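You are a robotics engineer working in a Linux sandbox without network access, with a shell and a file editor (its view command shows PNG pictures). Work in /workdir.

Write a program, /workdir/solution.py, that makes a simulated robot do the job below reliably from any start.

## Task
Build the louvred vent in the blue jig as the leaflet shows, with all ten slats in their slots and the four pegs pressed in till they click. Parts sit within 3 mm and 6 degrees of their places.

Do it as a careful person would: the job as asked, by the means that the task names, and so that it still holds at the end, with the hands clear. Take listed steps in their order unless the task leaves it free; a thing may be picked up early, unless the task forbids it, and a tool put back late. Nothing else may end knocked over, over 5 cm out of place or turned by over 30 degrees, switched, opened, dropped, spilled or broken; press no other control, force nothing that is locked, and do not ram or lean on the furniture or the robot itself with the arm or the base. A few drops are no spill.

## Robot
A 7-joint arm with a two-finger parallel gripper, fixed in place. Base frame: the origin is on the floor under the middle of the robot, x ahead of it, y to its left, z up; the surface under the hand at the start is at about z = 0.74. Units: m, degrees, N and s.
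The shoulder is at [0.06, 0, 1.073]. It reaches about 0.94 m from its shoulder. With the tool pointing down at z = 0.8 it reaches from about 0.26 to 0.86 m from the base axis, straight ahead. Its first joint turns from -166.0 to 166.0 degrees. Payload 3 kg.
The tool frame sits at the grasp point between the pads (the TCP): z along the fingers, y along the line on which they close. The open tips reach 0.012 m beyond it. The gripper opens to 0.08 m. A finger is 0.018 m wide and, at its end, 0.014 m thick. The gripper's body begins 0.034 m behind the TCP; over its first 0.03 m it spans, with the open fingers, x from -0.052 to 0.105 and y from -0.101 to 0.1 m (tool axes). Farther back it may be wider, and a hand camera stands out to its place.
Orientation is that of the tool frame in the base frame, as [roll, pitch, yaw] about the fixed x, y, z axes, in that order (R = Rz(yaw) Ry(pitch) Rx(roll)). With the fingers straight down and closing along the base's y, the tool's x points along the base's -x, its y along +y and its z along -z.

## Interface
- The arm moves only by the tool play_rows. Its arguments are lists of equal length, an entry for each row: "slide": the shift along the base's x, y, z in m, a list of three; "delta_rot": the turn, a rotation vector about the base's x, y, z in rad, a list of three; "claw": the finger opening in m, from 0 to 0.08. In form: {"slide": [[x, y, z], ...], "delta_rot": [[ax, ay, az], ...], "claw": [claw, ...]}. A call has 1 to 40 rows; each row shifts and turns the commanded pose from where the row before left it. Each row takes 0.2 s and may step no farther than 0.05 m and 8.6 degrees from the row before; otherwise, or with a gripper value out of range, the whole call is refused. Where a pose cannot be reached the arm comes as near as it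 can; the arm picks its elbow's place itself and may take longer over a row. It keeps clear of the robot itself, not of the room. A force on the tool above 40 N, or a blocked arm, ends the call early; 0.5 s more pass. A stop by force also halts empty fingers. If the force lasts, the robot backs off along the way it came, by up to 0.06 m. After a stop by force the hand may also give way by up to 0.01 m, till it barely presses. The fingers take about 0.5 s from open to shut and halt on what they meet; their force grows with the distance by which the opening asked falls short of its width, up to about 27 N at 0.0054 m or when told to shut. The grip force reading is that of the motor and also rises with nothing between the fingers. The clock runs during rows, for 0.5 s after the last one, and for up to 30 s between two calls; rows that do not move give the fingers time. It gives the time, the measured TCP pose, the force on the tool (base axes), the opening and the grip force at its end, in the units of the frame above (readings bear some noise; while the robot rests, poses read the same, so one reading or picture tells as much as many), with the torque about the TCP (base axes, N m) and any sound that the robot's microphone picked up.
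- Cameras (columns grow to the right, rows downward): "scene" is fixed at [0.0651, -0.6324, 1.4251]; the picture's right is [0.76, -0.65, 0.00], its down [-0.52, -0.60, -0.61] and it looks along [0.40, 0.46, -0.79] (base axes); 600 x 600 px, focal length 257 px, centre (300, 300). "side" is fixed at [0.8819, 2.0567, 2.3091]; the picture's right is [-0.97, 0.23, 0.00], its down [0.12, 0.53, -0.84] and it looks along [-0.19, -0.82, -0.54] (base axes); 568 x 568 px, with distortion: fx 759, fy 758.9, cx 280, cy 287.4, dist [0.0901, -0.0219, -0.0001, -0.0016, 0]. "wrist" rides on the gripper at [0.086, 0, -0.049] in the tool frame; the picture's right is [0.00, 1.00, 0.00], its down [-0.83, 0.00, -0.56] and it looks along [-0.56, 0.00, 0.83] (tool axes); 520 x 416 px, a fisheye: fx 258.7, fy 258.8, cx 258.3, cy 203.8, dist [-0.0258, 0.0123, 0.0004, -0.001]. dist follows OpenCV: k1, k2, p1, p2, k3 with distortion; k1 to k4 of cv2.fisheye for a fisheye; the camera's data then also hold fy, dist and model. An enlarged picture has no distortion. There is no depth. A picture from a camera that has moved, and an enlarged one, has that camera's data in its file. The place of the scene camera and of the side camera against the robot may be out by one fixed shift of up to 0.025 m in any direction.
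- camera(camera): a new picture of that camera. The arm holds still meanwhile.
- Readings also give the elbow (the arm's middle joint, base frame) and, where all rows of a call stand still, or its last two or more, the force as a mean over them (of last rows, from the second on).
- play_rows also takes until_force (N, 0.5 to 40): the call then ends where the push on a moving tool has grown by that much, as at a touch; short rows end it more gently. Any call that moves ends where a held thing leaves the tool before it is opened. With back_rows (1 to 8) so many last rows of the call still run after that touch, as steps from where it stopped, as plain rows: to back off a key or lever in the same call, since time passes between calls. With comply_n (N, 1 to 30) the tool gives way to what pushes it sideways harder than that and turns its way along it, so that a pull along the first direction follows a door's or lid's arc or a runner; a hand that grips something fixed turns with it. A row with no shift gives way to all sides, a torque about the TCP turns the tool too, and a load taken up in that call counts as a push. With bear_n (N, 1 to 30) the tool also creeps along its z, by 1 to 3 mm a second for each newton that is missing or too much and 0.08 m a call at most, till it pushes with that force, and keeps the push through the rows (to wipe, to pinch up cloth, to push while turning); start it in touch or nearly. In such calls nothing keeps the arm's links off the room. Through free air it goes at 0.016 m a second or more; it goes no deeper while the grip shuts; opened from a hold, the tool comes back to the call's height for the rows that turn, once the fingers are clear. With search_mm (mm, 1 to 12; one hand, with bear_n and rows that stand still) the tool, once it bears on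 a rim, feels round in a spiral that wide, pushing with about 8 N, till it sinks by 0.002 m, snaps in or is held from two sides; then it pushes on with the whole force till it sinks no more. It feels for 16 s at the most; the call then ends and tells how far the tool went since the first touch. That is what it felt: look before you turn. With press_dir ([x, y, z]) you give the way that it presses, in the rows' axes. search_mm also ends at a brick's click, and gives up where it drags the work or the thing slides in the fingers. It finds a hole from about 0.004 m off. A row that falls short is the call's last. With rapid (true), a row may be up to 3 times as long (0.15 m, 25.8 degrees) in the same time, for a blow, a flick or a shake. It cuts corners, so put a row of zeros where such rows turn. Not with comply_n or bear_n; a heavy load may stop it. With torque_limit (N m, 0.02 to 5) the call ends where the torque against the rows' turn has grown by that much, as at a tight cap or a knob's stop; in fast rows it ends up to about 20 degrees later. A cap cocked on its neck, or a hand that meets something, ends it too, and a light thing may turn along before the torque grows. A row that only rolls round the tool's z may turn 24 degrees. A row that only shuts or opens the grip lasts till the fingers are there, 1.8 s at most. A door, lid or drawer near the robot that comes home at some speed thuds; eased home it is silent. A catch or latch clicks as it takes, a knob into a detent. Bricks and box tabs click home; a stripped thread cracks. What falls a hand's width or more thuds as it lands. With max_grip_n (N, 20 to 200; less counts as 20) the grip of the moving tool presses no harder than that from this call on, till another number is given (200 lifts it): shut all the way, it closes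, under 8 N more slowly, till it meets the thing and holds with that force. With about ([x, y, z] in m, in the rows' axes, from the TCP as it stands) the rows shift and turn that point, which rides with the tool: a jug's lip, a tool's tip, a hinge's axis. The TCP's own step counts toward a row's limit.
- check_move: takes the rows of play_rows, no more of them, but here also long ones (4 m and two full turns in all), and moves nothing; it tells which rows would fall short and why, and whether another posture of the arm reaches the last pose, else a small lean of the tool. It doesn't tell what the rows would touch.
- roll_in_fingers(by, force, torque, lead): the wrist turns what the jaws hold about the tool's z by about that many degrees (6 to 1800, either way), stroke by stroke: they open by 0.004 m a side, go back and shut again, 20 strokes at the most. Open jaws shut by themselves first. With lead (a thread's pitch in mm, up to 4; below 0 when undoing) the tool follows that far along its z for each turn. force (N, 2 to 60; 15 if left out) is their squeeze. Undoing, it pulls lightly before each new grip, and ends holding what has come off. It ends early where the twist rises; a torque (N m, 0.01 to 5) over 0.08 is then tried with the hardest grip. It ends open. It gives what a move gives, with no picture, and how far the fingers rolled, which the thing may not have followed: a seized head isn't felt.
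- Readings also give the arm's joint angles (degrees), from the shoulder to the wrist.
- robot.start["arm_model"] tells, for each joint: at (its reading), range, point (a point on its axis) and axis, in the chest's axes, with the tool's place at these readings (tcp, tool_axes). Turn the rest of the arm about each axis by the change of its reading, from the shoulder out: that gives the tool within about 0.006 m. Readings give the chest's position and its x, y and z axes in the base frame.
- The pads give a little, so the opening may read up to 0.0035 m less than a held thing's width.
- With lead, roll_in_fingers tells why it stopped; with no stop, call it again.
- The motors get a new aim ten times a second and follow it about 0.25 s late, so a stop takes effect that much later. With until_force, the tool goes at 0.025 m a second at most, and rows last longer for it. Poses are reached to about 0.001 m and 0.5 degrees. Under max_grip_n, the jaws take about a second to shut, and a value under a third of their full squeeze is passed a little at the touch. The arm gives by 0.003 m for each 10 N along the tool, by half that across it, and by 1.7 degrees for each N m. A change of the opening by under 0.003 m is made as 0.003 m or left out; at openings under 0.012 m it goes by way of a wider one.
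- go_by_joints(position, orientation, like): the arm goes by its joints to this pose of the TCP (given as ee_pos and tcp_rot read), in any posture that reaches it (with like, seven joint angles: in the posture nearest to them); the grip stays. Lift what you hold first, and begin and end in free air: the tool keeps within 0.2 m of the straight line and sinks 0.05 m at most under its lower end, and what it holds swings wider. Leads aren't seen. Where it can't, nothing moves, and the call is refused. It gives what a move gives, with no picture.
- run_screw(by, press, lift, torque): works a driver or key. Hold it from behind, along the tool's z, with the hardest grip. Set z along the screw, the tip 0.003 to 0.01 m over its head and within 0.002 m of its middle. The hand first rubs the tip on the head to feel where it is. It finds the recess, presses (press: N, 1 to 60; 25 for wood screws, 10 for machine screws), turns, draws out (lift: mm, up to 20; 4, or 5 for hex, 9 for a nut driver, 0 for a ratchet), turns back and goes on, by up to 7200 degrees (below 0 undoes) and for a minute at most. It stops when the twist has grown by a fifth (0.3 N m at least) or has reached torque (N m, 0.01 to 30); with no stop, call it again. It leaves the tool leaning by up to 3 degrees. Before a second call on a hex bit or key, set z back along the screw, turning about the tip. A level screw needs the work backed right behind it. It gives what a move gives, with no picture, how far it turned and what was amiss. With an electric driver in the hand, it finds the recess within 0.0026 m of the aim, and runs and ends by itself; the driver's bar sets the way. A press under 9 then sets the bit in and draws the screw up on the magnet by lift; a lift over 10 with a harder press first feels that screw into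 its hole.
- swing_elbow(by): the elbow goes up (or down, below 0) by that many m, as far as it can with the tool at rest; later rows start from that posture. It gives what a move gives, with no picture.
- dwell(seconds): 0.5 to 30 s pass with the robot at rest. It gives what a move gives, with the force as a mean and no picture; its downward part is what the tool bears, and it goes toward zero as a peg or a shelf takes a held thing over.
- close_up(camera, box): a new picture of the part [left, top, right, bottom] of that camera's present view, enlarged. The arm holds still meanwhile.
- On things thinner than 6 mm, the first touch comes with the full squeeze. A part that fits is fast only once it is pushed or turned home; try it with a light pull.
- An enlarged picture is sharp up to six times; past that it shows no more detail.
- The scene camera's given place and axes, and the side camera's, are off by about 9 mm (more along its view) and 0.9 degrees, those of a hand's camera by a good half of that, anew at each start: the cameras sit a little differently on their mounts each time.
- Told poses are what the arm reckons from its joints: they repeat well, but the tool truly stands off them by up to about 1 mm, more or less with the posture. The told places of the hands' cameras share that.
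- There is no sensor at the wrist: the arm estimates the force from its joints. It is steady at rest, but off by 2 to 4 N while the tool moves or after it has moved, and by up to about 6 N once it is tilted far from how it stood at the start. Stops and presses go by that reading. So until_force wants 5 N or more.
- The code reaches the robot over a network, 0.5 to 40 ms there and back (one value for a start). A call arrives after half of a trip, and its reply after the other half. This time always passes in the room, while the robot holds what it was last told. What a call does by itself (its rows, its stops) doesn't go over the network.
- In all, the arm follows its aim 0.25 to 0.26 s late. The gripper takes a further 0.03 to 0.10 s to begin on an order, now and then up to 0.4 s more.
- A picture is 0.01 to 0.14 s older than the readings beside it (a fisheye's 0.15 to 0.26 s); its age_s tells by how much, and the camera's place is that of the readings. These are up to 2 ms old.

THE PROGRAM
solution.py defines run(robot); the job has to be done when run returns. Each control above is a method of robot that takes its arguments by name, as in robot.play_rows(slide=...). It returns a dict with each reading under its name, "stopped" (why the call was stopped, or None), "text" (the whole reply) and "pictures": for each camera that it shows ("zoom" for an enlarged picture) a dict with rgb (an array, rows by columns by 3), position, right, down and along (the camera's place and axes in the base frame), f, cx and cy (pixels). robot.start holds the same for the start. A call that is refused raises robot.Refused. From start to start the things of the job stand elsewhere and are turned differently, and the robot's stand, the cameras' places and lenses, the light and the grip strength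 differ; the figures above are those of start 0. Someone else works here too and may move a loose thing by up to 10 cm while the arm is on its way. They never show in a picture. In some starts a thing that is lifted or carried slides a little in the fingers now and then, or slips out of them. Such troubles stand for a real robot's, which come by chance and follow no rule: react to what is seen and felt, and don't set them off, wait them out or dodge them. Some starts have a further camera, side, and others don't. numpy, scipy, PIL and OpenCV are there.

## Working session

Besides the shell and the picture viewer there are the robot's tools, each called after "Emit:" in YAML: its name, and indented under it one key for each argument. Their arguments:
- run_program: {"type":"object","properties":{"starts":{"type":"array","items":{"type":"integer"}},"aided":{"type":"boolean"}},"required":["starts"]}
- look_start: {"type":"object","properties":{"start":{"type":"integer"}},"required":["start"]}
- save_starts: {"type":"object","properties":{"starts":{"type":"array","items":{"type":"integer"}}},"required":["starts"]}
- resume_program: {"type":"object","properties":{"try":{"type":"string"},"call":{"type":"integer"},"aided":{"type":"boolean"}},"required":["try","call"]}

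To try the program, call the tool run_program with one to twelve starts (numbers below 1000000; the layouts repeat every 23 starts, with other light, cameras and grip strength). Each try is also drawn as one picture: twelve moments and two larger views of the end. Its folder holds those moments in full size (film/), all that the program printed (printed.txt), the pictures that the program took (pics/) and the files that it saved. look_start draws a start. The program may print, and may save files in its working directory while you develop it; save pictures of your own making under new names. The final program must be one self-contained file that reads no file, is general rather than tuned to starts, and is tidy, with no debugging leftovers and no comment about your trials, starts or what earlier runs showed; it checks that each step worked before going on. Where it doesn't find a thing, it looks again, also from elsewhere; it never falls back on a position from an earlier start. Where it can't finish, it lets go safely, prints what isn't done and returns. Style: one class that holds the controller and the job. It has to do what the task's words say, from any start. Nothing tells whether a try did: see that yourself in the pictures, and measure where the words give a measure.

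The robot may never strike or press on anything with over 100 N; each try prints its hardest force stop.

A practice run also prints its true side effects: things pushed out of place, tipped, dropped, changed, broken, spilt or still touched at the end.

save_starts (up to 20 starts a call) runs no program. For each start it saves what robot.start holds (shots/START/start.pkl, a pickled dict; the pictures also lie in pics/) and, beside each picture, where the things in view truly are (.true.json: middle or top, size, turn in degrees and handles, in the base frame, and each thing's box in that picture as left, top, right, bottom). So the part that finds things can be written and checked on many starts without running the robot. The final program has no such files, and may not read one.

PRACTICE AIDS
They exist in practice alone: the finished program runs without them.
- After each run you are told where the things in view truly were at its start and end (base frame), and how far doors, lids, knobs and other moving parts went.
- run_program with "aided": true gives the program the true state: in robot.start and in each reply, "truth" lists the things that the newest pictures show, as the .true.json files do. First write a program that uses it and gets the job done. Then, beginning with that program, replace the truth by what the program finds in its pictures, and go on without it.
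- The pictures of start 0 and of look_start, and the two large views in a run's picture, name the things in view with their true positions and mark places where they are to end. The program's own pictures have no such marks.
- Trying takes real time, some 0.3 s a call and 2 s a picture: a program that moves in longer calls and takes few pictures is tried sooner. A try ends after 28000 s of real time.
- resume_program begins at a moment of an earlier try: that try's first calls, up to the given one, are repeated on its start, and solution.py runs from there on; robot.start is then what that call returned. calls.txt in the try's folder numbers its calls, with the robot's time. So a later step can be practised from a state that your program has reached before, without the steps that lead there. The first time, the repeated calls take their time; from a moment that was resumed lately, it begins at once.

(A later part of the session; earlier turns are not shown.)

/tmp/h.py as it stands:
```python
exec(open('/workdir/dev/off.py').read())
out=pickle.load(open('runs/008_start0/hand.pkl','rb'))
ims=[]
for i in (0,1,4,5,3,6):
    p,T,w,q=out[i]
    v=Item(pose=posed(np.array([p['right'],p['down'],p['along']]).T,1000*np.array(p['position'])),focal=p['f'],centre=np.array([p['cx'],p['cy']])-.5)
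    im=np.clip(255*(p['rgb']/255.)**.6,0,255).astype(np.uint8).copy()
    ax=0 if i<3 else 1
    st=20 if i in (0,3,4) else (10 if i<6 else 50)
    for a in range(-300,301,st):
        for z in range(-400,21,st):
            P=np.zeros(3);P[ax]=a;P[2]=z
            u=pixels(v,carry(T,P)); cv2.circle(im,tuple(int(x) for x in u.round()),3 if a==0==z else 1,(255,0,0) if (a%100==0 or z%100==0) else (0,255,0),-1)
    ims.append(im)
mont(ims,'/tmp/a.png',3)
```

```bash
cd /workdir && cat src/e_look.py
```

```text
    # ------------------------------------------------------------ looking

    def picture(self, points):
        """An enlarged wrist picture that takes in the points."""
        local = carry(inverse(self.tool @ self.mount), points)
        angle = np.arctan2(np.hypot(local[:, 0], local[:, 1]), local[:, 2])
        angle = angle * np.polyval([*self.lens["dist"][::-1], 1], angle.clip(0, 1.3) ** 2)
        at = self.lens["f"] * angle[:, None] * unit(local[:, :2]) + (self.lens["cx"], self.lens["cy"])
        size = np.array(self.lens["rgb"].shape[1::-1])
        low = np.clip(at.min(0), 0, size - 40)
        box = np.r_[low, np.clip(at.max(0), low + 40, size)].round().astype(int).tolist()
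        shot = self.robot.close_up(camera="wrist", box=box)["pictures"]["zoom"]
        return self.make_view(shot)

    def make_view(self, shot):
        axes = Rotation.from_matrix(np.array([shot["right"], shot["down"], shot["along"]]).T).as_matrix()
        tool = posed(axes @ CAMERA_MOUNT[:3, :3].T, self.tool[:3, 3])
        view = Item(tool=tool, pose=tool @ self.mount, focal=shot["f"],
                    centre=np.array([shot["cx"], shot["cy"]]) - 0.5,
                    image=cv2.GaussianBlur(np.asarray(shot["rgb"], np.float32), (0, 0), 0.7),
                    fingers=[(shape, tool @ shift(0, side * self.width / 2)) for side, shape in FINGERS.items()])
        view.hue = hues(cv2.GaussianBlur(view.image, (0, 0), 0.8))
        view.masks = colour_masks(view.hue - (guess_bench_hue(view.hue) if self.bench_hue is None else self.bench_hue))
        return view

    def look_from(self, target, distance, headings, pitches=(20,), dip=20, roll=0):
        """Takes the camera to where it sees the target `dip` degrees off the fingers' direction.

        Earlier headings and pitches are preferred.
        """
        choices = [shift(*target) @ turn("z", heading) @ DOWN @ turn("x", roll) @ turn("y", pitch - dip)
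                   @ shift(0, 0, -distance) @ turn("y", dip) @ shift(*-self.mount[:3, 3])
                   for pitch in pitches for heading in headings]
        _, room, gap = self.assess(choices)
        order = np.argsort(-np.minimum(np.minimum(room, gap - 10), 12), kind="stable")
        return any(self.travel(choices[k]) for k in order[:3] if room[k] >= 0 and gap[k] > 8)

    # ------------------------------------------------------------ the jig and the camera's mount

    def blue_patch(self, view):
        """Pose, length and width of the largest blue patch within reach on the bench."""
        frame, half = shift(350, 0, self.bench + JIG_THICKNESS), np.array([600, 900])
        blue, valid = plan_view(view, view.masks["blue"], frame, half, 3.0)
        mask = cv2.morphologyEx(((blue > 0.7) & valid).astype(np.uint8), cv2.MORPH_OPEN, np.ones((9, 9)))
        patches = [points for points in blobs(mask, half, 3.0, 8000) if oblong(points)[1] < 560]
        patches = [points for points in patches if 300 < np.linalg.norm(points.mean(0) + frame[:2, 3]) < 800]
        if not patches:
            return None
        pose, length, width = oblong(max(patches, key=len))
        pose = frame @ pose
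        return pose @ turn("z", 180 * (pose[:2, 1] @ pose[:2, 3] < 0)), length, width

    def jig_in(self, view):
        """The jig's pose by this picture alone, or None."""
        patch = self.blue_patch(view)
        if patch is None or abs(patch[1] - 440) > 70 or abs(patch[2] - 236) > 50:
            return None
        pose, share = fit_pose([view], SHAPES["jig"], patch[0], (20, 20, 20, 1, 1, 3), (20, 10, 5, 2.5, 1.5))
        return pose if share > 0.45 else None

    def find_jig(self):
        def below():
            return self.picture(carry(shift(*(self.tool @ self.mount)[:2, 3], self.bench), ring(0, 0, 0, 420)))

        for angle in (None, 0, -35, 35, -70, 70):
            if angle is not None:
                self.look_from(carry(turn("z", angle), (480, 0, self.bench)), 430, [angle])
            for _ in range(2):
                patch = self.blue_patch(below())
                if patch is None:
                    break
                self.look_from(patch[0][:3, 3], 380, bearing(patch[0][:3, 3]) + np.array([0, 30, -30]))
                view = self.picture(carry(patch[0], ring(0, 0, 0, 260)))
                self.jig = self.jig_in(view)
                if self.jig is not None:
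                    hue, valid = plan_view(view, view.hue, self.jig, (190, 90), 4.0)
                    self.bench_hue = np.median(hue[valid], 0) - JIG_HUE
                    return
        raise RuntimeError("the jig was not found")

    def calibrate(self):
        """Finds how the camera sits on the hand, and the jig's exact pose, from views all round."""
        shape, matches = SHAPES["jig"], []
        headings = bearing(self.jig[:3, 1]) + np.array([0, 20, -20, 40, -40])
        for heading, pitch in ((0, 30), (-70, 5), (70, 5)):
            self.look_from(self.jig[:3, 3], 350, headings + heading, (pitch, 20), dip=25)
            view = self.picture(carry(self.jig, shape.corners * 1.05))
            pose = self.jig_in(view)
            if pose is not None:
                matches.append(match_edges(view, shape, pose, False, 1.0))
        if len(matches) > 1:
            self.solve_mount(matches)
        for x, y, heading, pitch, dip, roll in ((1, -1, 90, 0, 15, 0), (1, 1, 150, 0, 20, 0), (-1, 1, 90, 0, 25, -20),
                                                (-1, -1, 30, 35, 35, 0), (-1, 1, 0, 0, 20, 25), (-1, -1, -90, 5, 15, 0),
                                                (1, 1, -90, 30, 25, 0), (1, -1, 0, 20, 15, -25), (1, 1, 0, -5, 25, 0)):
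            corner = self.jig @ shift(175 * x, 72 * y)
            self.look_from(corner[:3, 3], 230, headings + heading, (pitch, 20), dip, roll)
            view = self.picture(carry(corner, ring(0, 0, 0, 70)))
            pose, share = fit_pose([view], shape, self.jig, (8, 8, 8, 1, 1, 1), (10, 5, 2.5, 1.2, 0.6))
            if share > 0.45:
                matches.append(match_edges(view, shape, pose, False, 0.6))
        if len(matches) < 7:
            raise RuntimeError("the jig was not seen well enough to calibrate the camera")
        self.solve_mount(matches)

    def solve_mount(self, matches):
        """Each picture may be a little off the place that the arm tells for it."""
        mount, jig = self.mount, shift(*self.jig[:3, 3]) @ turn("z", bearing(self.jig[:3, 0]))

        def errors(x):
            self.mount, self.jig = mount @ twist(x[:6]), jig @ twist(x[6:12])
            for match, play in zip(matches, x[12:].reshape(-1, 3)):
                match.view.pose = shift(*play) @ match.view.tool @ self.mount
            priors = np.repeat(np.r_[300 * x[9:11], x[12:]], 20)
            return np.concatenate([misses(match, self.jig) * match.weight for match in matches] + [priors])

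        scale = np.r_[np.repeat([1, 3e-3, 1, 3e-3], 3), np.ones(3 * len(matches))]
        rough = least_squares(errors, 0 * scale, x_scale=scale, max_nfev=10)
        errors(least_squares(errors, rough.x, x_scale=scale, loss="cauchy", f_scale=0.4, max_nfev=10).x)
        self.bench = self.jig[2, 3] - JIG_THICKNESS

    # ------------------------------------------------------------ finding the things

    def survey_views(self, rows=(-60, 190)):
        """Pictures of the whole bench from straight above."""
        views = []
        for k, y in enumerate(rows):
            for x in (480, 240, 0, -240, -480)[::(-1) ** k]:
                target = carry(self.jig, (x, y, 0))
                out = target[:2] - SHOULDER
                self.look_from(target, 400, bearing(out) + np.array([0, 30, -30]), (15, 5, 30, -5, -15, -25), 20)
                views.append(self.picture(carry(self.jig, ring(x, y, 0, 240))))
        return views

    def find_leaflet(self, views):
        """The leaflet stands behind the jig and leans back from its foot."""
        frame, half = self.jig @ shift(0, 260, -JIG_THICKNESS), np.array([640, 130])
        patches = blobs(colour_plan(views, "white", frame, (0,), half, 2.0) > 0.5, half, 2.0, 5000)
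        if patches:
            corners = cv2.approxPolyDP(cv2.convexHull(max(patches, key=len)), 5, True)[:, 0]
            sides = np.roll(corners, -1, 0) - corners
            foot = sides[:, 0].argmax()
            pose = shift(*corners[foot] + sides[foot] / 2) @ turn("z", bearing(sides[foot])) @ turn("x", -25)
            self.things = [thing for thing in self.things if thing.kind != "leaflet"]
            self.things.append(Item(kind="leaflet", pose=frame @ pose, built=False))

    def candidates(self, views, kind, count, frame, half, covers):
        """Up to `count` things of the kind that rest on the frame's plane."""
        shape, rest = SHAPES[kind], RESTS.get(kind, np.eye(4))
        heights = {"slat": (30, 46), "peg": (6,), "rail": (22, 38)}.get(kind, (2, shape.high[2] - 2))
        step = 4.0 if shape.high[0] > 90 else 2.0
        plan = colour_plan(views, shape.colour, frame, heights, half, step, covers)
        found = []
        for place, likeness in likely_places(plan, shape, rest, half, step, count + 3):
            near = nearest_views(views, shape, frame @ place @ rest)
            for angle in (0, 180) if "stile" in kind else (0,):
                pose, share = fit_resting(near, shape, frame @ place @ turn("z", angle) @ rest, 8, covers)
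                if min(likeness, share) > 0.35 and likeness * share > 0.2:
                    score = likeness * (slot_score(near, shape, pose, covers) if "stile" in kind else share)
                    found.append(Item(kind=kind, pose=pose, built=False, score=score))
        return sorted(found, key=lambda thing: -thing.score)[:count]

    def take_stock(self, views):
        """Finds all the loose things anew."""
        self.things = [thing for thing in self.things if thing.built or thing is self.held or thing.kind not in STOCK]
        frame = self.jig @ shift(*BENCH_MIDDLE, -JIG_THICKNESS)
        for kind, count in STOCK.items():
            count -= sum(thing.kind == kind for thing in self.things)
            if count:
                self.things += self.candidates(views, kind, count, frame, BENCH_HALF, bodies(self.things))
            if kind == "slat":
                self.add_racks()

    def add_racks(self):
        """A rack stands under every row of five slats."""
        slats = self.loose("slat")
        for slat in slats:
            row = [other for other in slats if apart(slat.pose, other.pose)[0] < 2.3 * RACK_PITCH]
            if len(row) == 5:
                self.things = [thing for thing in self.things
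                               if thing.kind != "rack" or apart(thing.pose, slat.pose)[0] > 150]
                self.things.append(Item(kind="rack", pose=slat.pose @ inverse(RESTS["slat"]), built=False))

    def loose(self, kind):
        return [thing for thing in self.things if thing.kind == kind and not thing.built]

    def covers(self, thing):
        return bodies(other for other in self.things if other is not thing and other.kind != "rack")

    def see(self, thing, margin=12):
        shape = SHAPES[thing.kind]
        corners = cuboid(*np.c_[shape.low - margin, shape.high + margin].ravel())
        return self.picture(carry(thing.pose, np.vstack([corners * (share, 1, 1) for share in (1, 0.5, 0)])))

    def see_from_above(self, thing, margin=20):
        middle = bounds(thing.kind, thing.pose)[:, 3]
        headings = heading_and_lean(self.aim)[0], *(bearing(middle[:2] - SHOULDER) + np.array([0, 45, -45, 180]))
        self.look_from(middle, 150 + 0.8 * SHAPES[thing.kind].high[0], headings, (25, 10, 40, -10, -25), 25)
        return self.see(thing, margin)
```

```bash
cd /workdir && cat src/f_job.py
```

```text
    # ------------------------------------------------------------ planning a part's way

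    def deliveries(self, thing, targets, obstacles):
        """The grasps with which the thing can be brought to one of the targets, each with its best target."""
        ways = grasps(thing.kind)
        costs = self.rate([(target, way) for way in ways for target in targets], obstacles).reshape(len(ways), -1)
        return [Item(grasp=way, target=targets[row.argmin()], cost=way.cost + row.min())
                for way, row in zip(ways, costs) if row.min() < np.inf]

    def best_plan(self, thing, plans, obstacles, least_room=0.0):
        costs = self.rate([(thing.pose, plan.grasp) for plan in plans], obstacles, least_room)
        costs += [plan.cost for plan in plans]
        return plans[costs.argmin()] if np.isfinite(costs).any() else None

    def free_places(self, thing):
        """Poses on the bench where the thing would lie clear of all else, the nearest first."""
        shape, rest = SHAPES[thing.kind], RESTS.get(thing.kind, np.eye(4))
        flat = thing.pose @ inverse(rest)
        angles = (0, 10, -10) if shape.high[0] > 100 else range(-180, 180, 30)
        moves = sorted(product((0, 20, 40, 60, 80, 110, 140, 180, 230, 290, 360, 440), range(0, 360, 15), angles),
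                       key=lambda move: move[0] + abs(move[2]) / 3)
        axes = bearing(self.jig[:3, 0])
        poses = np.array([shift(*flat[:2, 3], self.bench) @ turn("z", axes + way) @ shift(far)
                          @ turn("z", bearing(flat[:3, 0]) + angle - axes - way) @ rest
                          for far, way, angle in moves if far or not way])
        ends = np.array([carry(inverse(self.jig) @ pose, [shape.low, shape.high]) for pose in poses])
        on_bench = (np.abs(ends[..., :2] - BENCH_MIDDLE) < BENCH_HALF - 25).all((1, 2))
        gap = gaps(carry_boxes(poses, [bounds(thing.kind, np.eye(4))]), self.obstacles(thing)[1:])[:, 0]
        return poses[on_bench & (gap > (25 if thing.kind == "peg" else 5))]

    def plan_move(self, thing, plans, later):
        """A makeshift grasp, and a place from which one of the plans will work among the `later` obstacles."""
        now, ways = self.obstacles(thing), grasps(thing.kind, True)
        costs = self.rate([(thing.pose, way) for way in ways], now) + [way.cost for way in ways]
        ways = [ways[k] for k in np.argsort(costs)[:10] if costs[k] < np.inf]
        plans = sorted(plans, key=lambda plan: plan.cost)[:8]
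        places = self.free_places(thing) if ways and plans else []
        for first in range(0, len(places), 40):
            batch = places[first:first + 40]
            costs = self.rate([(place, plan.grasp) for place in batch for plan in plans], later, 6.0)
            for place in batch[np.isfinite(costs).reshape(len(batch), -1).mean(1) > (0.9 if thing.kind == "peg" else 0)]:
                for way, cost in zip(ways, self.rate([(place, way) for way in ways], now, 3.0)):
                    if cost < np.inf and (way.lifts or self.slides_freely(thing, way, place, now)):
                        return Item(grasp=way, target=place)
        return None

    def slides_freely(self, thing, grasp, place, obstacles):
        poses = line(thing.pose, place, 10) + [place]
        gap = gaps(carry_boxes(poses, [bounds(thing.kind, np.eye(4))]), obstacles[1:])
        return gap.min() > 2 and np.isfinite(self.rate([(pose, grasp) for pose in poses], obstacles)).all()

    # ------------------------------------------------------------ handling

    def pick(self, thing, grasp):
        """Grips the thing, after a last look from close by."""
        shape, covers = SHAPES[thing.kind], self.covers(thing)
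        views = [self.see_from_above(thing)] if shape.high[0] > 100 else []
        self.opening = grasp.opening
        self.go(shift(z=HOVER) @ thing.pose @ grasp.pose)
        views.append(self.see(thing))
        pose, share = fit_resting(views, shape, thing.pose, 8, covers)
        near, near_share = fit_resting(views[-1:], shape, pose, 2, covers)
        note("pick", thing.kind, views[-1].n, "share", share, near_share, pp(inverse(thing.pose) @ pose), grasp.opening, pp(grasp.pose @ DOWN))
        if min(share, near_share) < 0.45 or apart(pose, near)[0] > 4 or apart(pose, thing.pose)[0] > 10:
            raise InterruptedError(f"the {thing.kind} is no longer where it was")
        thing.pose, goal = pose, pose @ grasp.pose
        above = shift(z=min(HOVER, carry(pose, shape.corners)[:, 2].max() + 24 - goal[2, 3])) @ goal
        self.glide(above, pace=5, until_force=9)
        self.settle(above)
        self.glide(goal, pace=3, until_force=9)
        if apart(self.tool, goal)[0] > 3:
            raise InterruptedError(f"something is in the way at the {thing.kind}")
        self.settle(goal)
        self.set_jaws(0.0)
        note("  grip", self.width, pp(inverse(goal) @ self.tool), self.reading["force"])
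        slack = 8 if abs(grasp.pose[2, 1]) > 0.15 else 3
        if abs(self.width - grasp.width) > slack:
            self.set_jaws(grasp.opening)
            raise InterruptedError(f"the fingers did not catch the {thing.kind}")
        miss = (inverse(self.tool) @ goal)[:3, 3]
        thing.grip, thing.width = shift(miss[0], 0, miss[2]) @ inverse(grasp.pose), self.width
        self.held, thing.built = thing, False

    def lift(self):
        self.follow([shift(z=15) @ self.aim], pace=4)
        self.rise(HOVER - 15)

    def check_grip(self):
        """Looks whether the held thing has slid in the fingers, and allows for it."""
        thing = self.held
        thing.pose = self.tool @ thing.grip
        view = self.see(thing, 10)
        slack = (0 if thing.kind == "strip" else 4, 0.3, 4, 0.2, 5, 0.2)
        pose, share = fit_pose([view], SHAPES[thing.kind], view.tool @ thing.grip, slack, (8, 4, 2, 1, 0.6),
                               pivot=view.tool)
        slide = inverse(view.tool) @ pose @ inverse(thing.grip)
        x, z, pitch = slide[0, 3], slide[2, 3], np.degrees(rotvec(slide)[1])
        note("  in hand", view.n, share, np.array([x, z, pitch]), self.width)
        if share > 0.5 and (np.abs([x, z, pitch]) > ((2.2, 5, 2.5) if thing.kind == "slat" else (1, 2.5, 1.2))).any():
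            note("  SLID")
            thing.grip = shift(x, 0, z) @ turn("y", pitch) @ thing.grip
            return True
        return False

    def lower(self, target, way, tolerance, offsets=((0, 0),)):
        """Takes the held thing along `way` to the target; where it meets a rim it tries a little aside."""
        def tool_at(share, offset=(0, 0)):
            return shift(*self.jig[:3, :2] @ offset - share * way) @ target @ inverse(self.held.grip)

        self.go(shift(z=25) @ tool_at(1))
        self.check_grip()
        length, share = np.linalg.norm(way), 1.0
        for offset in offsets:
            self.glide(tool_at(share, offset), pace=6)
            self.settle(tool_at(share, offset))
            self.glide(tool_at(-1 / length, offset), pace=2, until_force=9)
            short = (tool_at(0, offset) - self.tool)[:3, 3] @ way / length
            note("  down", offset, short, self.reading["force"])
            if short < tolerance:
                return True
            share = (short + 3) / length
            self.glide(tool_at(share, offset), pace=3)
            if self.check_grip():
                share = 1.0
        return False

    def let_go(self, opening, away):
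        thing, self.held = self.held, None
        thing.pose = self.tool @ thing.grip
        self.set_jaws(opening)
        self.follow([shift(*20 * unit(away)) @ self.aim], pace=6)
        self.rise(HOVER - 20)

    def move_aside(self, thing, plans, later):
        """Moves a thing that can't be taken properly where it lies to where it can."""
        plan = self.plan_move(thing, plans, later)
        note("move aside", thing.kind, pp(inverse(self.jig) @ thing.pose), plan and pp(inverse(self.jig) @ plan.target))
        if plan:
            self.pick(thing, plan.grasp)
            if plan.grasp.lifts:
                self.lift()
                self.lower(plan.target, -10 * UP, 3)
            else:
                self.glide(plan.target @ inverse(thing.grip), pace=6, spin=2)
            self.let_go(plan.grasp.opening, UP)
            thing.pose, _ = fit_resting([self.see_from_above(thing)], SHAPES[thing.kind], plan.target, 16,
                                        self.covers(thing))
        return plan is not None

    def free_pegs(self):
        """Pegs that the finished frame or their neighbours would hem in are moved while that is possible."""
        for peg in self.loose("peg"):
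            later = self.obstacles(peg, finished=True)
            plans = [Item(grasp=way, cost=way.cost) for way in grasps("peg")]
            if np.isfinite(self.rate([(peg.pose, plan.grasp) for plan in plans], later, 4.0)).mean() < 0.5:
                self.move_aside(peg, plans, later)

    def fetch(self, kind, targets):
        """Lifts a thing of the kind with a grasp that suits one of the targets."""
        things = sorted(self.loose(kind), key=lambda thing: apart(thing.pose, targets[0])[0])
        for thing in things:
            obstacles = self.obstacles(thing)
            plans = self.deliveries(thing, targets, obstacles)
            plan = self.best_plan(thing, plans, obstacles)
            if not plan and self.move_aside(thing, plans, obstacles):
                plan = self.best_plan(thing, plans, obstacles)
            if plan:
                self.pick(thing, plan.grasp)
                self.lift()
                return thing, plan
        raise InterruptedError(f"no {kind} can be taken" if things else f"no loose {kind} was found")

    # ------------------------------------------------------------ the steps

    def built(self, word):
        return [thing for thing in self.things if thing.built and word in thing.kind]

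    def spanning(self, points, height):
        """The level pose midway between two points, with its x along the jig's x or y."""
        first, second = sorted(carry(inverse(self.jig), points), key=np.sum)
        return self.jig @ shift(*(first + second)[:2] / 2, height) @ turn("z", bearing(second - first))

    def across_stiles(self, x, height):
        return self.spanning([carry(stile.pose, (x, 0, 20)) for stile in self.built("stile")], height)

    def hole_in(self, kind, x, y):
        """The mouth of the hole in a rail or strip at this corner of the frame."""
        reach, top = (STILE_Y if kind == "rail" else RAIL_X), SHAPES[kind].high[2]
        holes = [carry(thing.pose, (end, 0, top)) for thing in self.built(kind) for end in (reach, -reach)]
        return min(holes, key=lambda hole: np.linalg.norm(hole - carry(self.jig, (x, y, 0))))

    def lay(self, kind, place, drop, tolerance):
        """Lays a stile, rail or strip straight down into its place and checks that it lies there."""
        thing, plan = self.fetch(kind, [place] if "stile" in kind else [place, place @ turn("z", 180)])
        self.lower(plan.target, -drop * UP, 3.0, 1.2 * TRIES)
        self.let_go(plan.grasp.opening, UP)
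        thing.pose = plan.target
        view = self.see_from_above(thing)
        thing.pose, share = fit_pose([view], SHAPES[kind], plan.target, (5, 5, 0.3, 0.1, 2, 3), (8, 4, 2, 1),
                                     self.covers(thing))
        ends = [SHAPES[kind].low, SHAPES[kind].high]
        miss = np.abs(carry(inverse(plan.target) @ thing.pose, ends) - ends).max(0)
        note("  placed", view.n, share, pp(inverse(plan.target) @ thing.pose), miss)
        if share < 0.5 or (miss > (tolerance, tolerance, 3)).any():
            raise InterruptedError(f"the {kind} does not lie in its place")
        thing.built = True

    def lay_stile(self, kind, side):
        self.lay(kind, self.jig @ shift(0, side * (STILE_Y + 0.3)), 22, 2.5)

    def lay_rail(self, side):
        self.lay("rail", self.across_stiles(side * RAIL_X, 0), 46, 2.5)

    def lay_strip(self, side):
        for rail in self.built("rail"):
            self.measure(rail, self.see_from_above(rail))
        holes = [self.hole_in("rail", end * RAIL_X, side * STILE_Y) for end in (-1, 1)]
        self.lay("strip", self.spanning(holes, FRAME_TOP), 8, 1.8)

    def measure(self, thing, view):
        """Follows the small shifts of a part that is built in."""
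        pose, share = fit_pose([view], SHAPES[thing.kind], thing.pose, (1, 1, 0, 0, 0, 0.1), (2, 1), self.covers(thing))
        note("   measure", thing.kind, view.n, share, pp(inverse(self.jig) @ pose)[[0, 1, 5]])
        if share > 0.45:
            thing.pose = pose

    def slot(self, number):
        """The pose of a slat that is home in the slot."""
        return self.across_stiles(SLOT_X[number], 20) @ turn("x", SLOT_LEAN) @ shift(z=0.7)

    def slat_stands_out(self, slat, number):
        """How far the slat stands out of its slot; None if it isn't in it."""
        slat.pose = self.slot(number) @ shift(z=12)
        view = self.see_from_above(slat, 25)
        fits = [fit_pose([view], SHAPES["slat"], self.slot(number) @ shift(z=out), (0.5, 0, 8, 0, 2, 0.3), (4, 2, 1),
                         self.covers(slat)) for out in (0, 9, 18, 27, 36)]
        slat.pose, share = max(fits, key=lambda fit: fit[1])
        note("  placed", view.n, share, pp(inverse(self.slot(number)) @ slat.pose))
        for stile in self.built("stile"):
            self.measure(stile, view)
        ends = carry(inverse(self.slot(number)) @ slat.pose, [(70, 0, 0), (-70, 0, 0)])
        return ends[:, 2].max() if share > 0.4 and ends[:, 2].min() > -6 else None

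    def push_slat(self, slat, number, out):
        """Pushes the slat's top edge down the slot with the shut fingers."""
        edge = self.slot(number) @ shift(z=SLAT_HALF[2])
        tools = [edge @ turn("z", 90) @ DOWN @ turn("y", pitch) @ shift(z=-FINGER_TIP) for pitch in (-12, -25, -40)]
        tools.append(tools[-1] @ turn("z", 180))
        _, room, gap = self.assess(tools, [0] * len(tools), self.obstacles(slat))
        tool = tools[np.minimum(room, 5 * gap).clip(max=5).argmax()]
        self.opening = 0.0
        start = shift(*edge[:3, 2] * (out + 8)) @ tool
        self.go(shift(z=20) @ start)
        self.glide(start, pace=6)
        self.glide(tool, pace=2, until_force=14)
        note("  pushed", pp(inverse(tool) @ self.tool), room, gap)
        self.rise(HOVER)

    def fit_slat(self, number):
        """The hand can't lean as far as the slot does, so the slat is set into its mouth and slides home."""
        mouth = self.slot(number) @ shift(0, -0.5, 15.5) @ turn("x", -10) @ shift(z=SLAT_HALF[2])
        slat, plan = self.fetch("slat", [mouth, mouth @ turn("z", 180)])
        self.lower(plan.target, -16 * mouth[:3, 2], 7.0, [(0, y) for y in (0, 1.3, -1.3, 2.6, -2.6, 4, -4, 0)])
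        self.let_go(15, mouth[:3, 2])
        for _ in range(4):
            out = self.slat_stands_out(slat, number)
            if out is None:
                break
            if out < 2.5:
                slat.pose, slat.built = self.slot(number), True
                return
            self.push_slat(slat, number, out)
        raise InterruptedError("the slat is not home in its slot")

    def press_peg(self, peg, hole):
        """Presses slowly on the peg's head till it clicks."""
        tools = [hole @ shift(z=SHAPES["peg"].high[2] + FINGER_TIP) @ turn("z", angle) @ DOWN for angle in range(0, 360, 30)]
        _, room, gap = self.assess(tools, [0] * len(tools), self.obstacles(peg))
        home = tools[np.minimum(room, gap).argmax()]
        above = shift(z=46) @ home
        self.opening = 0.0
        self.go(above)
        self.settle(above)
        idle = self.reading["force"][2]
        self.glide(home, pace=2, until_force=6)
        force = self.reading["force"][2] - idle
        note("  touch", self.tool[:3, 3] - home[:3, 3])
        for _ in range(40):
            if force > 32 or (self.snapped and force > 18):
                break
            self.follow([shift(z=-np.clip((30 - force) / 5, 0.5, 3)) @ self.aim], pace=1)
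            force = self.reading["force"][2] - idle
        note("  pressed", self.snapped, self.tool[:3, 3] - home[:3, 3], force)
        peg.pose = shift(z=max(0, self.tool[2, 3] - home[2, 3])) @ hole
        self.rise(HOVER)

    def fit_peg(self, x, y):
        corner = x * RAIL_X, y * STILE_Y
        lower, upper = self.hole_in("rail", *corner), self.hole_in("strip", *corner)
        hole = posed(self.jig[:3, :3], (*(0.6 * lower + 0.4 * upper)[:2], self.jig[2, 3] + STRIP_TOP))
        note("hole", lower - upper)
        peg, plan = self.fetch("peg", [hole @ shift(z=23) @ turn("z", angle) for angle in range(0, 360, 15)])
        self.snapped = False
        self.lower(plan.target, -26 * UP, 5.0, 1.6 * TRIES)
        self.let_go(plan.grasp.opening, UP)
        self.press_peg(peg, hole)
        if not self.snapped:
            raise InterruptedError("the peg did not click")
        peg.built = True

    # ------------------------------------------------------------ the job

    def prepare(self):
        self.find_jig()
        views = self.survey_views()
        self.find_leaflet(views)
        self.calibrate()
        for view in views:
            view.pose = view.tool @ self.mount
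        self.fixtures = [box(self.jig, corners.min(0), corners.max(0)) for corners in SHAPES["jig"].solids]
        self.find_leaflet(views)
        self.take_stock(views)

    def recover(self):
        self.held = None
        self.rise(max(0, self.bench + 100 - self.aim[2, 3]))
        self.opening = 80.0
        self.take_stock(self.survey_views())

    def attempt(self, step, *arguments):
        for _ in range(4):
            try:
                return step(*arguments)
            except InterruptedError as setback:
                print(f"Looking again: {setback}.")
                note("SETBACK", setback); checkpoint(self, "setback")
                self.recover()
        raise RuntimeError("a step failed again and again")

    def steps(self):
        return [("near stile", self.lay_stile, "near stile", -1), ("far stile", self.lay_stile, "far stile", 1),
                ("left rail", self.lay_rail, -1), ("right rail", self.lay_rail, 1),
                *((f"slat {number + 1}", self.fit_slat, number) for number in range(10)),
                ("near cover strip", self.lay_strip, -1), ("far cover strip", self.lay_strip, 1),
                *((f"peg {number + 1}", self.fit_peg, *corner) for number, corner in enumerate(product((-1, 1), (-1, 1))))]
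```

```bash
cd /workdir && cat dev/build.sh dev/h_log.py dev/h_t.py dev/ed.py dev/off.py /tmp/p.py; ls runs | tail -20; nproc
```

```text
#!/bin/bash
cd /workdir; cat src/*.py > solution.py
for h in "$@"; do cat dev/h_$h.py >> solution.py; done
python3 -c "import solution"


# ---- development harness
import pickle, time, os
np.set_printoptions(precision=2, suppress=True, linewidth=200)
LOG = []
def pp(T): return np.r_[T[:3,3],np.degrees(rotvec(T))]
NOTES=open('notes.txt','w')
def note(*a):
    print(f'[{CALLS[0]}]',*[round(float(x),2) if isinstance(x,(float,np.floating)) else ('('+' '.join(f'{v:.2f}'.rstrip('0').rstrip('.') for v in np.ravel(x))+')' if isinstance(x,np.ndarray) else x) for x in a],file=NOTES,flush=True)
CALLS=[0]
class Counted:
    def __init__(s,r): s._r=r; s.start=r.start; s.Refused=r.Refused
    def __getattr__(s,n):
        f=getattr(s._r,n)
        def g(**k):
            CALLS[0]+=1
            r=f(**k)
            extra=[l for l in r['text'].split('\n') if l.split(':')[0] not in ('t','ee_pos','tcp_rot','force','torque','gripper_width','grip_force','joint angles','elbow','chest position','chest axes','mean force') and not l.startswith('joints allow')]
            if extra and n not in ('close_up','camera'): note('      >',' / '.join(extra).replace('the force on the tool changed by as much as was asked; the commanded pose now lies on the row\'s line, as far along as the tool got','force')[:200])
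            return r
        return g
_mv = VentBuilder.make_view
def _make_view(self, shot):
    v = _mv(self, shot)
    v.n = len(LOG)
    LOG.append(pickle.loads(pickle.dumps(dict(shot={k: x for k, x in shot.items() if k != 'rgb'}, reading={k: x for k, x in self.reading.items() if k not in ('pictures', 'text', 'truth')},
                    things=self.things, held=self.held, call=CALLS[0]))))
    return v
VentBuilder.make_view = _make_view
def state(b):
    d={k: v for k, v in b.__dict__.items() if k not in ('robot','reading','start')}
    d['start']={k: v for k, v in b.start.items() if k != 'pictures'}
    return d
def dump(b):
    pickle.dump(dict(log=LOG, state=state(b), start=state(b)['start']), open('log.pkl', 'wb'))
def checkpoint(b,tag):
    b.follow([],rest=1)
    note('CHECKPOINT',tag,CALLS[0],'t',b.reading['t'])
    pickle.dump(state(b),open(f'ck_{CALLS[0]}.pkl','wb'))
def begin(robot,resume=None):
    robot=Counted(robot)
    if not resume: return VentBuilder(robot)
    d=pickle.load(open('/workdir/runs/%s/ck_%d.pkl'%resume,'rb'))
    b=VentBuilder(Item(start={**d['start'],'pictures':{'wrist':d['lens']}})); b.__dict__.update(d); b.robot=robot; b.reading=robot.start; CALLS[0]=resume[1]
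    return b

RESUME=None
def run(robot):
    b = begin(robot,RESUME)
    try:
        if not RESUME:
            b.prepare(); note([(t.kind,round(float(getattr(t,'score',0)),2)) for t in b.things if t.kind[-3:] in('ile','peg')],len(b.things)); b.done=0; checkpoint(b,'prepared')
        for name,step,*args in b.steps()[b.done:]:
            if b.done in (0,1,2,4,14): b.attempt(b.free_pegs)
            b.attempt(step,*args); b.done+=1; checkpoint(b,name)
        print('ALL DONE')
    except RuntimeError as e: print('GAVE UP at',b.done,e)
    finally:
        dump(b)
def sub(f,a,b,n=1):
    import glob
    f=glob.glob('/workdir/src/'+f+'_*.py')[0] if len(f)==1 else f
    s=open(f).read(); assert a in s,(f,a); open(f,'w').write(s.replace(a,b) if n==0 else s.replace(a,b,n))
def redef(f,name,text):
    "replace a function or method"
    import glob,re
    f=glob.glob('/workdir/src/'+f+'_*.py')[0]; s=open(f).read()
    m=re.search(r'^( *)def '+name+r'\(',s,re.M); assert m,name
    e=re.compile(r'\n+(?=^ {0,%d}\S)|\n*\Z'%len(m.group(1)),re.M).search(s,m.end())
    open(f,'w').write(s[:m.start()]+text.strip('\n')+s[e.start():] if text.strip() else s[:m.start()]+s[e.end():])
import sys,glob,pickle,time,os,json
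sys.path.insert(0,'/workdir/dev')
from mont import mont
exec(''.join(open(f).read() for f in sorted(glob.glob('/workdir/src/*.py'))))
np.set_printoptions(precision=2, suppress=True, linewidth=200)
class Run:
    def __init__(s,name):
        s.dir='/workdir/runs/'+name
        d=pickle.load(open(s.dir+'/log.pkl','rb')); s.d=d; s.log=d['log']; s.files=sorted(glob.glob(s.dir+'/pics/*_zoom.png'),key=lambda f:int(os.path.basename(f).split('_')[0]))
        st=dict(d['start']); st['pictures']=pickle.load(open('/workdir/shots/0/start.pkl','rb'))['pictures']
        s.b=VentBuilder(Item(start=st)); s.b.__dict__.update({k:v for k,v in d['state'].items() if v is not None})
    def rgb(s,i): return cv2.imread(s.files[i])[...,::-1].copy()
    def view(s,i):
        s.b.reading=s.log[i]['reading']
        return s.b.make_view({**s.log[i]['shot'],'rgb':s.rgb(i)})
def draw(view,items,gain=1.3,k=2):
    im=cv2.resize(np.clip(view.image*gain,0,255).astype(np.uint8),None,fx=k,fy=k,interpolation=cv2.INTER_CUBIC)
    for shape,pose in items:
        shape=SHAPES.get(shape,shape) if isinstance(shape,str) else shape
        for outline,col in ((False,(0,255,255)),(True,(0,255,0))):
            if not outline and not len(shape.creases): continue
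            for u in model_edges(view,shape,pose,outline)[1]:
                cv2.circle(im,tuple(int(v) for v in np.round(((u+.5)*k-.5)*16)),9*k,col,-1,cv2.LINE_AA,4)
    return im
def pp(T): return np.r_[T[:3,3],np.degrees(rotvec(T))]
def note(*a): print(*a)
def show(run,idx,cols=4,size=420,out='/tmp/a.png',over=True):
    r=run if isinstance(run,Run) else Run(run); ims=[]
    for i in idx:
        v=r.view(i); L=r.log[i]
        items=[(t.kind,t.pose) for t in L['things'] if t.kind not in('rack','leaflet')] if over else []
        im=draw(v,items,k=1); cv2.putText(im,str(i),(5,25),0,.8,(255,255,255),2); ims.append(im)
    if out: mont(ims,out,cols,size)
    return ims
exec(open('/workdir/dev/off.py').read())
def worlds():
    for d in ['010_start0']+[f'016_start{s}' for s in (2,4,6,8,9,10)]:
        r=Run(d); ck=min(glob.glob(r.dir+'/ck_*.pkl'),key=lambda f:int(f.split('_')[-1][:-4])); st=pickle.load(open(ck,'rb'))
        r.b.things=st['things']; r.b.held=None; yield d,r.b
    for s in (1,3,5,7,11,12):
        r=Run(f'009_start{s}'); b=r.b
        views=[r.view(i) for i in range(len(r.log)-10,len(r.log))]
        b.fixtures = [box(b.jig, c.min(0), c.max(0)) for c in SHAPES["jig"].solids]; b.find_leaflet(views); b.take_stock(views); yield s,b
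for name,b in worlds():
    t0=time.time(); out=[]; J=b.jig
    def rel(T,kind): T=inverse(J)@T@inverse(RESTS.get(kind,np.eye(4))); return '(%d,%d,%d)'%(*T[:2,3],bearing(T[:3,0]))
    def aside(t,plans,later):
        p=b.plan_move(t,plans,later); out.append(f"{k}:{t.kind}{rel(t.pose,t.kind)}->"+(f"{rel(p.target,t.kind)}w{p.grasp.width:.0f}{'' if p.grasp.lifts else 'drag'}" if p else 'X'))
        if p: t.pose=p.target
        return p
    b.move_aside=aside
    both=lambda T:[T,T@turn('z',180)]
    steps=[('near stile',[J@shift(0,-80)]),('far stile',[J@shift(0,80)])]+[('rail',both(J@shift(x*168)@turn('z',90))) for x in (-1,1)]
    steps+=[('slat',both(J@shift(x,0,20)@turn('z',90)@turn('x',40)@shift(0,-.5,16.2)@turn('x',-10)@shift(z=18))) for x in SLOT_X]
    steps+=[('strip',both(J@shift(0,y*80,40))) for y in (-1,1)]+[('peg',[J@shift(x*168,y*80,75)@turn('z',a) for a in range(0,360,15)]) for x in (-1,1) for y in (-1,1)]
    for k,(kind,targets) in enumerate(steps):
        if k in (0,1,2,4,14): b.free_pegs()
        t=min(b.loose(kind),key=lambda t:apart(t.pose,targets[0])[0]); ob=b.obstacles(t)
        plans=b.deliveries(t,targets,ob); p=b.best_plan(t,plans,ob)
        if not p and aside(t,plans,ob): p=b.best_plan(t,plans,ob)
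        if not p: out.append(f'FAIL {k} {kind} {len(plans)}')
        t.pose=targets[0]@shift(z={'slat':0,'peg':-23}.get(kind,0)); t.built=True
        if kind=='slat': t.pose=b.slot(k-4)
    print(name,round(time.time()-t0),*out)
007_start3
008_start0
009_start1
009_start11
009_start12
009_start3
009_start5
009_start7
010_start0
011_start0
012_start0
013_start0
014_start0
015_start0
016_start10
016_start2
016_start4
016_start6
016_start8
016_start9
2
```

View /workdir/start0/pics/000_scene.png

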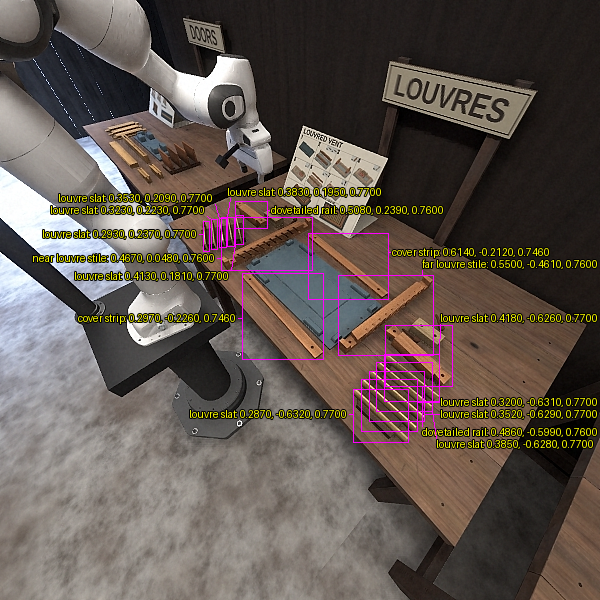

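```bash
cd /workdir && bash dev/build.sh log t && rm -f notes.txt && ls shots | head -30 && cat shots/0/pics/*wrist*.true.json | head -80
```

```text
0
1
10
11
12
13
14
15
16
17
18
19
2
3
4
5
6
7
8
9
{"time_s": 0.0, "things": [{"name": "near louvre stile", "centre": [0.467, 0.048, 0.76], "size": [0.396, 0.03, 0.04], "yaw": 177.0, "tilt": 0, "foot_top_z": [0.74, 0.78], "box": [162, -62, 240, 259]}, {"name": "dovetailed rail", "centre": [0.508, 0.239, 0.76], "size": [0.036, 0.19, 0.04], "yaw": 1.0, "tilt": 0, "foot_top_z": [0.74, 0.78], "box": [294, 131, 441, 179]}, {"name": "cover strip", "centre": [0.297, -0.226, 0.746], "size": [0.396, 0.03, 0.012], "yaw": -92.0, "tilt": 0, "foot_top_z": [0.74, 0.752], "box": [-8, -31, 156, 66]}, {"name": "louvre slat", "centre": [0.293, 0.237, 0.77], "size": [0.036, 0.149, 0.006], "yaw": 148.0, "tilt": 90, "foot_top_z": [0.752, 0.788], "box": [318, -69, 452, 30]}, {"name": "louvre slat", "centre": [0.323, 0.223, 0.77], "size": [0.036, 0.149, 0.006], "yaw": 148.0, "tilt": 90, "foot_top_z": [0.752, 0.788], "box": [307, -45, 439, 48]}, {"name": "louvre slat", "centre": [0.353, 0.209, 0.77], "size": [0.036, 0.149, 0.006], "yaw": 148.0, "tilt": 90, "foot_top_z": [0.752, 0.788], "box": [296, -20, 426, 67]}, {"name": "louvre slat", "centre": [0.383, 0.195, 0.77], "size": [0.036, 0.149, 0.006], "yaw": 148.0, "tilt": 90, "foot_top_z": [0.752, 0.788], "box": [283, 8, 411, 90]}, {"name": "louvre slat", "centre": [0.413, 0.181, 0.77], "size": [0.036, 0.149, 0.006], "yaw": 148.0, "tilt": 90, "foot_top_z": [0.752, 0.788], "box": [269, 37, 397, 114]}, {"name": "far louvre stile", "centre": [0.55, -0.461, 0.76], "size": [0.396, 0.03, 0.04], "yaw": -2.0, "tilt": 0, "foot_top_z": [0.74, 0.78], "box": [-28, 93, 44, 268]}, {"name": "dovetailed rail", "centre":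 [0.486, -0.599, 0.76], "size": [0.036, 0.19, 0.04], "yaw": -5.0, "tilt": 0, "foot_top_z": [0.74, 0.78], "box": [-30, 167, -25, 180]}, {"name": "cover strip", "centre": [0.614, -0.212, 0.746], "size": [0.396, 0.03, 0.012], "yaw": 87.0, "tilt": 0, "foot_top_z": [0.74, 0.752], "box": [11, 199, 183, 233]}, {"name": "louvre slat", "centre": [0.287, -0.632, 0.77], "size": [0.036, 0.149, 0.006], "yaw": 0.0, "tilt": 90, "foot_top_z": [0.752, 0.788]}, {"name": "louvre slat", "centre": [0.32, -0.631, 0.77], "size": [0.036, 0.149, 0.006], "yaw": 0.0, "tilt": 90, "foot_top_z": [0.752, 0.788]}, {"name": "louvre slat", "centre": [0.352, -0.629, 0.77], "size": [0.036, 0.149, 0.006], "yaw": 0.0, "tilt": 90, "foot_top_z": [0.752, 0.788]}, {"name": "louvre slat", "centre": [0.385, -0.628, 0.77], "size": [0.036, 0.149, 0.006], "yaw": 0.0, "tilt": 90, "foot_top_z": [0.752, 0.788]}, {"name": "louvre slat", "centre": [0.418, -0.626, 0.77], "size": [0.036, 0.149, 0.006], "yaw": 0.0, "tilt": 90, "foot_top_z": [0.752, 0.788]}]}
```

Emit:
run_program:
  starts: [0,2,9]
  aided: true

```text
start 0: the program ran to its end; ended at 788 s after 507 calls; force stops 0; side effects: none; picture: runs/017_start0/film.png
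truly, at the start (base frame, m): near louvre stile middle [0.467, 0.048, 0.76], turned 177.0 degrees; dovetailed rail middle [0.508, 0.239, 0.76], turned 1.0 degrees; cover strip middle [0.297, -0.226, 0.746], turned -92.0 degrees; louvre slat middle [0.293, 0.237, 0.77], turned 148.0 degrees; louvre slat middle [0.323, 0.223, 0.77], turned 148.0 degrees; louvre slat middle [0.353, 0.209, 0.77], turned 148.0 degrees; louvre slat middle [0.383, 0.195, 0.77], turned 148.0 degrees; louvre slat middle [0.413, 0.181, 0.77], turned 148.0 degrees; far louvre stile middle [0.55, -0.461, 0.76], turned -2.0 degrees; dovetailed rail middle [0.486, -0.599, 0.76], turned -5.0 degrees; cover strip middle [0.614, -0.212, 0.746], turned 87.0 degrees; louvre slat middle [0.287, -0.632, 0.77], turned 0.0 degrees; louvre slat middle [0.32, -0.631, 0.77], turned 0.0 degrees; louvre slat middle [0.352, -0.629, 0.77], turned 0.0 degrees; louvre slat middle [0.385, -0.628, 0.77], turned 0.0 degrees; louvre slat middle [0.418, -0.626, 0.77], turned 0.0 degrees
truly, at the end (base frame, m): near louvre stile middle [0.365, -0.21, 0.769], turned -90.0 degrees; dovetailed rail middle [0.446, -0.042, 0.769], turned 90.0 degrees; cover strip middle [0.297, -0.226, 0.746], turned -92.0 degrees; louvre slat middle [0.293, 0.237, 0.77], turned -39.0 degrees; louvre slat middle [0.445, -0.168, 0.769], turned 90.0 degrees; louvre slat middle [0.445, -0.14, 0.769], turned 90.0 degrees; louvre slat middle [0.445, -0.112, 0.769], turned 90.0 degrees; louvre slat middle [0.445, -0.084, 0.769], turned 90.0 degrees; far louvre stile middle [0.525, -0.21, 0.769], turned -90.0 degrees; dovetailed rail middle [0.445, -0.378, 0.769], turned 90.0 degrees; cover strip middle [0.614, -0.212, 0.746], turned 87.0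 degrees; louvre slat middle [0.287, -0.632, 0.77], turned -175.0 degrees; louvre slat middle [0.32, -0.631, 0.77], turned -175.0 degrees; louvre slat middle [0.353, -0.629, 0.77], turned -175.0 degrees; louvre slat middle [0.386, -0.628, 0.77], turned -175.0 degrees; louvre slat middle [0.446, -0.208, 0.786], turned 65.0 degrees
Looking again: the slat is not home in its slot.
Looking again: no loose slat was found.
Looking again: no loose slat was found.
Looking again: no loose slat was found.
GAVE UP at 8 a step failed again and again

start 2: the program ran to its end; ended at 1739 s after 1196 calls; force stops 1, the hardest at 45 N; side effects: none; picture: runs/017_start2/film.png
truly, at the start (base frame, m): near louvre stile middle [0.501, 0.186, 0.76], turned 0.0 degrees; dovetailed rail middle [0.651, 0.382, 0.76], turned -96.0 degrees; cover strip middle [0.34, -0.046, 0.746], turned -89.0 degrees; louvre slat middle [0.355, 0.322, 0.77], turned 180.0 degrees; louvre slat middle [0.387, 0.329, 0.77], turned 180.0 degrees; louvre slat middle [0.419, 0.337, 0.77], turned 180.0 degrees; louvre slat middle [0.451, 0.345, 0.77], turned 180.0 degrees; louvre slat middle [0.483, 0.353, 0.77], turned 180.0 degrees; far louvre stile middle [0.52, -0.382, 0.76], turned 0.0 degrees; dovetailed rail middle [0.638, -0.605, 0.76], turned -86.0 degrees; cover strip middle [0.74, -0.062, 0.746], turned 91.0 degrees; louvre slat middle [0.356, -0.509, 0.77], turned -145.0 degrees; louvre slat middle [0.389, -0.505, 0.77], turned -145.0 degrees; louvre slat middle [0.422, -0.501, 0.77], turned -145.0 degrees; louvre slat middle [0.454, -0.497, 0.77], turned -145.0 degrees; louvre slat middle [0.487, -0.492, 0.77], turned -145.0 degrees
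truly, at the end (base frame, m): near louvre stile middle [0.415, -0.11, 0.769], turned -90.0 degrees; dovetailed rail middle [0.495, 0.058, 0.769], turned 90.0 degrees; cover strip middle [0.416, -0.11, 0.795], turned -90.0 degrees; louvre slat middle [0.495, -0.04, 0.769], turned 90.0 degrees; louvre slat middle [0.495, -0.012, 0.769], turned 90.0 degrees; louvre slat middle [0.496, 0.016, 0.769], turned 90.0 degrees; louvre slat middle [0.495, -0.208, 0.769], turned 90.0 degrees; louvre slat middle [0.495, -0.236, 0.769], turned 90.0 degrees; far louvre stile middle [0.575, -0.109, 0.769], turned -90.0 degrees; dovetailed rail middle [0.495, -0.278, 0.769], turned 90.0 degrees; cover strip middle [0.553, -0.1, 0.795], turned 75.0 degrees; louvre slat middle [0.495, -0.18, 0.769], turned 90.0 degrees; louvre slat middle [0.496, -0.152, 0.769], turned 90.0 degrees; louvre slat middle [0.495, -0.124, 0.769], turned 90.0 degrees; louvre slat middle [0.495, -0.096, 0.769], turned 90.0 degrees; louvre slat middle [0.495, -0.068, 0.769], turned 90.0 degrees
Looking again: the peg did not click.
Looking again: the peg did not click.
Looking again: the peg did not click.
Looking again: no loose peg was found.
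Looking again: no loose peg was found.
Looking again: no loose peg was found.
Looking again: no loose peg was found.
GAVE UP at 19 a step failed again and again

start 9: the program crashed; ended at 328 s after 192 calls; force stops 0; side effects: none; picture: runs/017_start9/film.png
truly, at the start (base frame, m): near louvre stile middle [0.518, 0.154, 0.76], turned 176.0 degrees; dovetailed rail middle [0.538, 0.295, 0.76], turned -11.0 degrees; cover strip middle [0.355, -0.091, 0.746], turned -91.0 degrees; louvre slat middle [0.316, 0.324, 0.77], turned 179.0 degrees; louvre slat middle [0.349, 0.322, 0.77], turned 179.0 degrees; louvre slat middle [0.382, 0.321, 0.77], turned 180.0 degrees; louvre slat middle [0.415, 0.319, 0.77], turned 178.0 degrees; louvre slat middle [0.448, 0.317, 0.77], turned 179.0 degrees; far louvre stile middle [0.559, -0.363, 0.76], turned 4.0 degrees; dovetailed rail middle [0.659, -0.625, 0.76], turned -88.0 degrees; cover strip middle [0.683, -0.113, 0.746], turned -90.0 degrees; louvre slat middle [0.313, -0.541, 0.77], turned 180.0 degrees; louvre slat middle [0.346, -0.543, 0.77], turned 180.0 degrees; louvre slat middle [0.379, -0.545, 0.77], turned 180.0 degrees; louvre slat middle [0.412, -0.546, 0.77], turned 180.0 degrees; louvre slat middle [0.445, -0.548, 0.77], turned 180.0 degrees
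truly, at the end (base frame, m): near louvre stile middle [0.415, -0.111, 0.769], turned -90.0 degrees; dovetailed rail middle [0.495, 0.058, 0.769], turned 90.0 degrees; cover strip middle [0.355, -0.091, 0.746], turned -91.0 degrees; louvre slat middle [0.316, 0.324, 0.77], turned 179.0 degrees; louvre slat middle [0.349, 0.322, 0.77], turned 179.0 degrees; louvre slat middle [0.382, 0.321, 0.77], turned 180.0 degrees; louvre slat middle [0.415, 0.319, 0.77], turned 178.0 degrees; louvre slat middle [0.448, 0.317, 0.77], turned 179.0 degrees; far louvre stile middle [0.575, -0.11, 0.769], turned -90.0 degrees; dovetailed rail middle [0.671, -0.591, 0.758], turned -171.0 degrees; cover strip middle [0.683, -0.113, 0.746], turned -90.0 degrees; louvre slat middle [0.313, -0.541, 0.77], turned 180.0 degrees; louvre slat middle [0.346, -0.543, 0.77], turned 180.0 degrees; louvre slat middle [0.379, -0.545, 0.77], turned 180.0 degrees; louvre slat middle [0.412, -0.546, 0.77], turned 180.0 degrees; louvre slat middle [0.445, -0.548, 0.77], turned 180.0 degrees
Looking again: the rail slipped out of the fingers.
Traceback (most recent call last):
  File "solution.py", line 1319, in attempt
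    return step(*arguments)
  File "solution.py", line 1198, in lay_rail
    self.lay("rail", self.across_stiles(side * RAIL_X, 0), 46, 2.5)
    ~~~~~~~~^^^^^^^^^^^^^^^^^^^^^^^^^^^^^^^^^^^^^^^^^^^^^^^^^^^^^^^
  File "solution.py", line 1181, in lay
    self.lower(plan.target, -drop * UP, 3.0, 1.2 * TRIES)
    ~~~~~~~~~~^^^^^^^^^^^^^^^^^^^^^^^^^^^^^^^^^^^^^^^^^^^
  File "solution.py", line 1096, in lower
    self.go(shift(z=25) @ tool_at(1))
    ~~~~~~~^^^^^^^^^^^^^^^^^^^^^^^^^^
  File "solution.py", line 765, in go
    if not self.travel(goal):
           ~~~~~~~~~~~^^^^^^
  File "solution.py", line 762, in travel
    return best[0] > -22 and self.follow(best[1], rest=2)
                             ~~~~~~~~~~~^^^^^^^^^^^^^^^^^
  File "solution.py", line 710, in follow
    raise InterruptedError(f"the {self.held.kind} slipped out of the fingers")
InterruptedError: the rail slipped out of the fingers

During handling of the above exception, another exception occurred:

Traceback (most recent call last):
  File "solution.py", line 1387, in run
    b.attempt(step,*args); b.done+=1; checkpoint(b,name)
    ~~~~~~~~~^^^^^^^^^^^^
  File "solution.py", line 1322, in attempt
    note("SETBACK", setback); checkpoint(self, "setback")
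                              ~~~~~~~~~~^^^^^^^^^^^^^^^^^
  File "solution.py", line 1369, in checkpoint
    b.follow([],rest=1)
    ~~~~~~~~^^^^^^^^^^^
  File "solution.py", line 710, in follow
    raise InterruptedError(f"the {self.held.kind} slipped out of the fingers")
InterruptedError: the rail slipped out of the fingers
```

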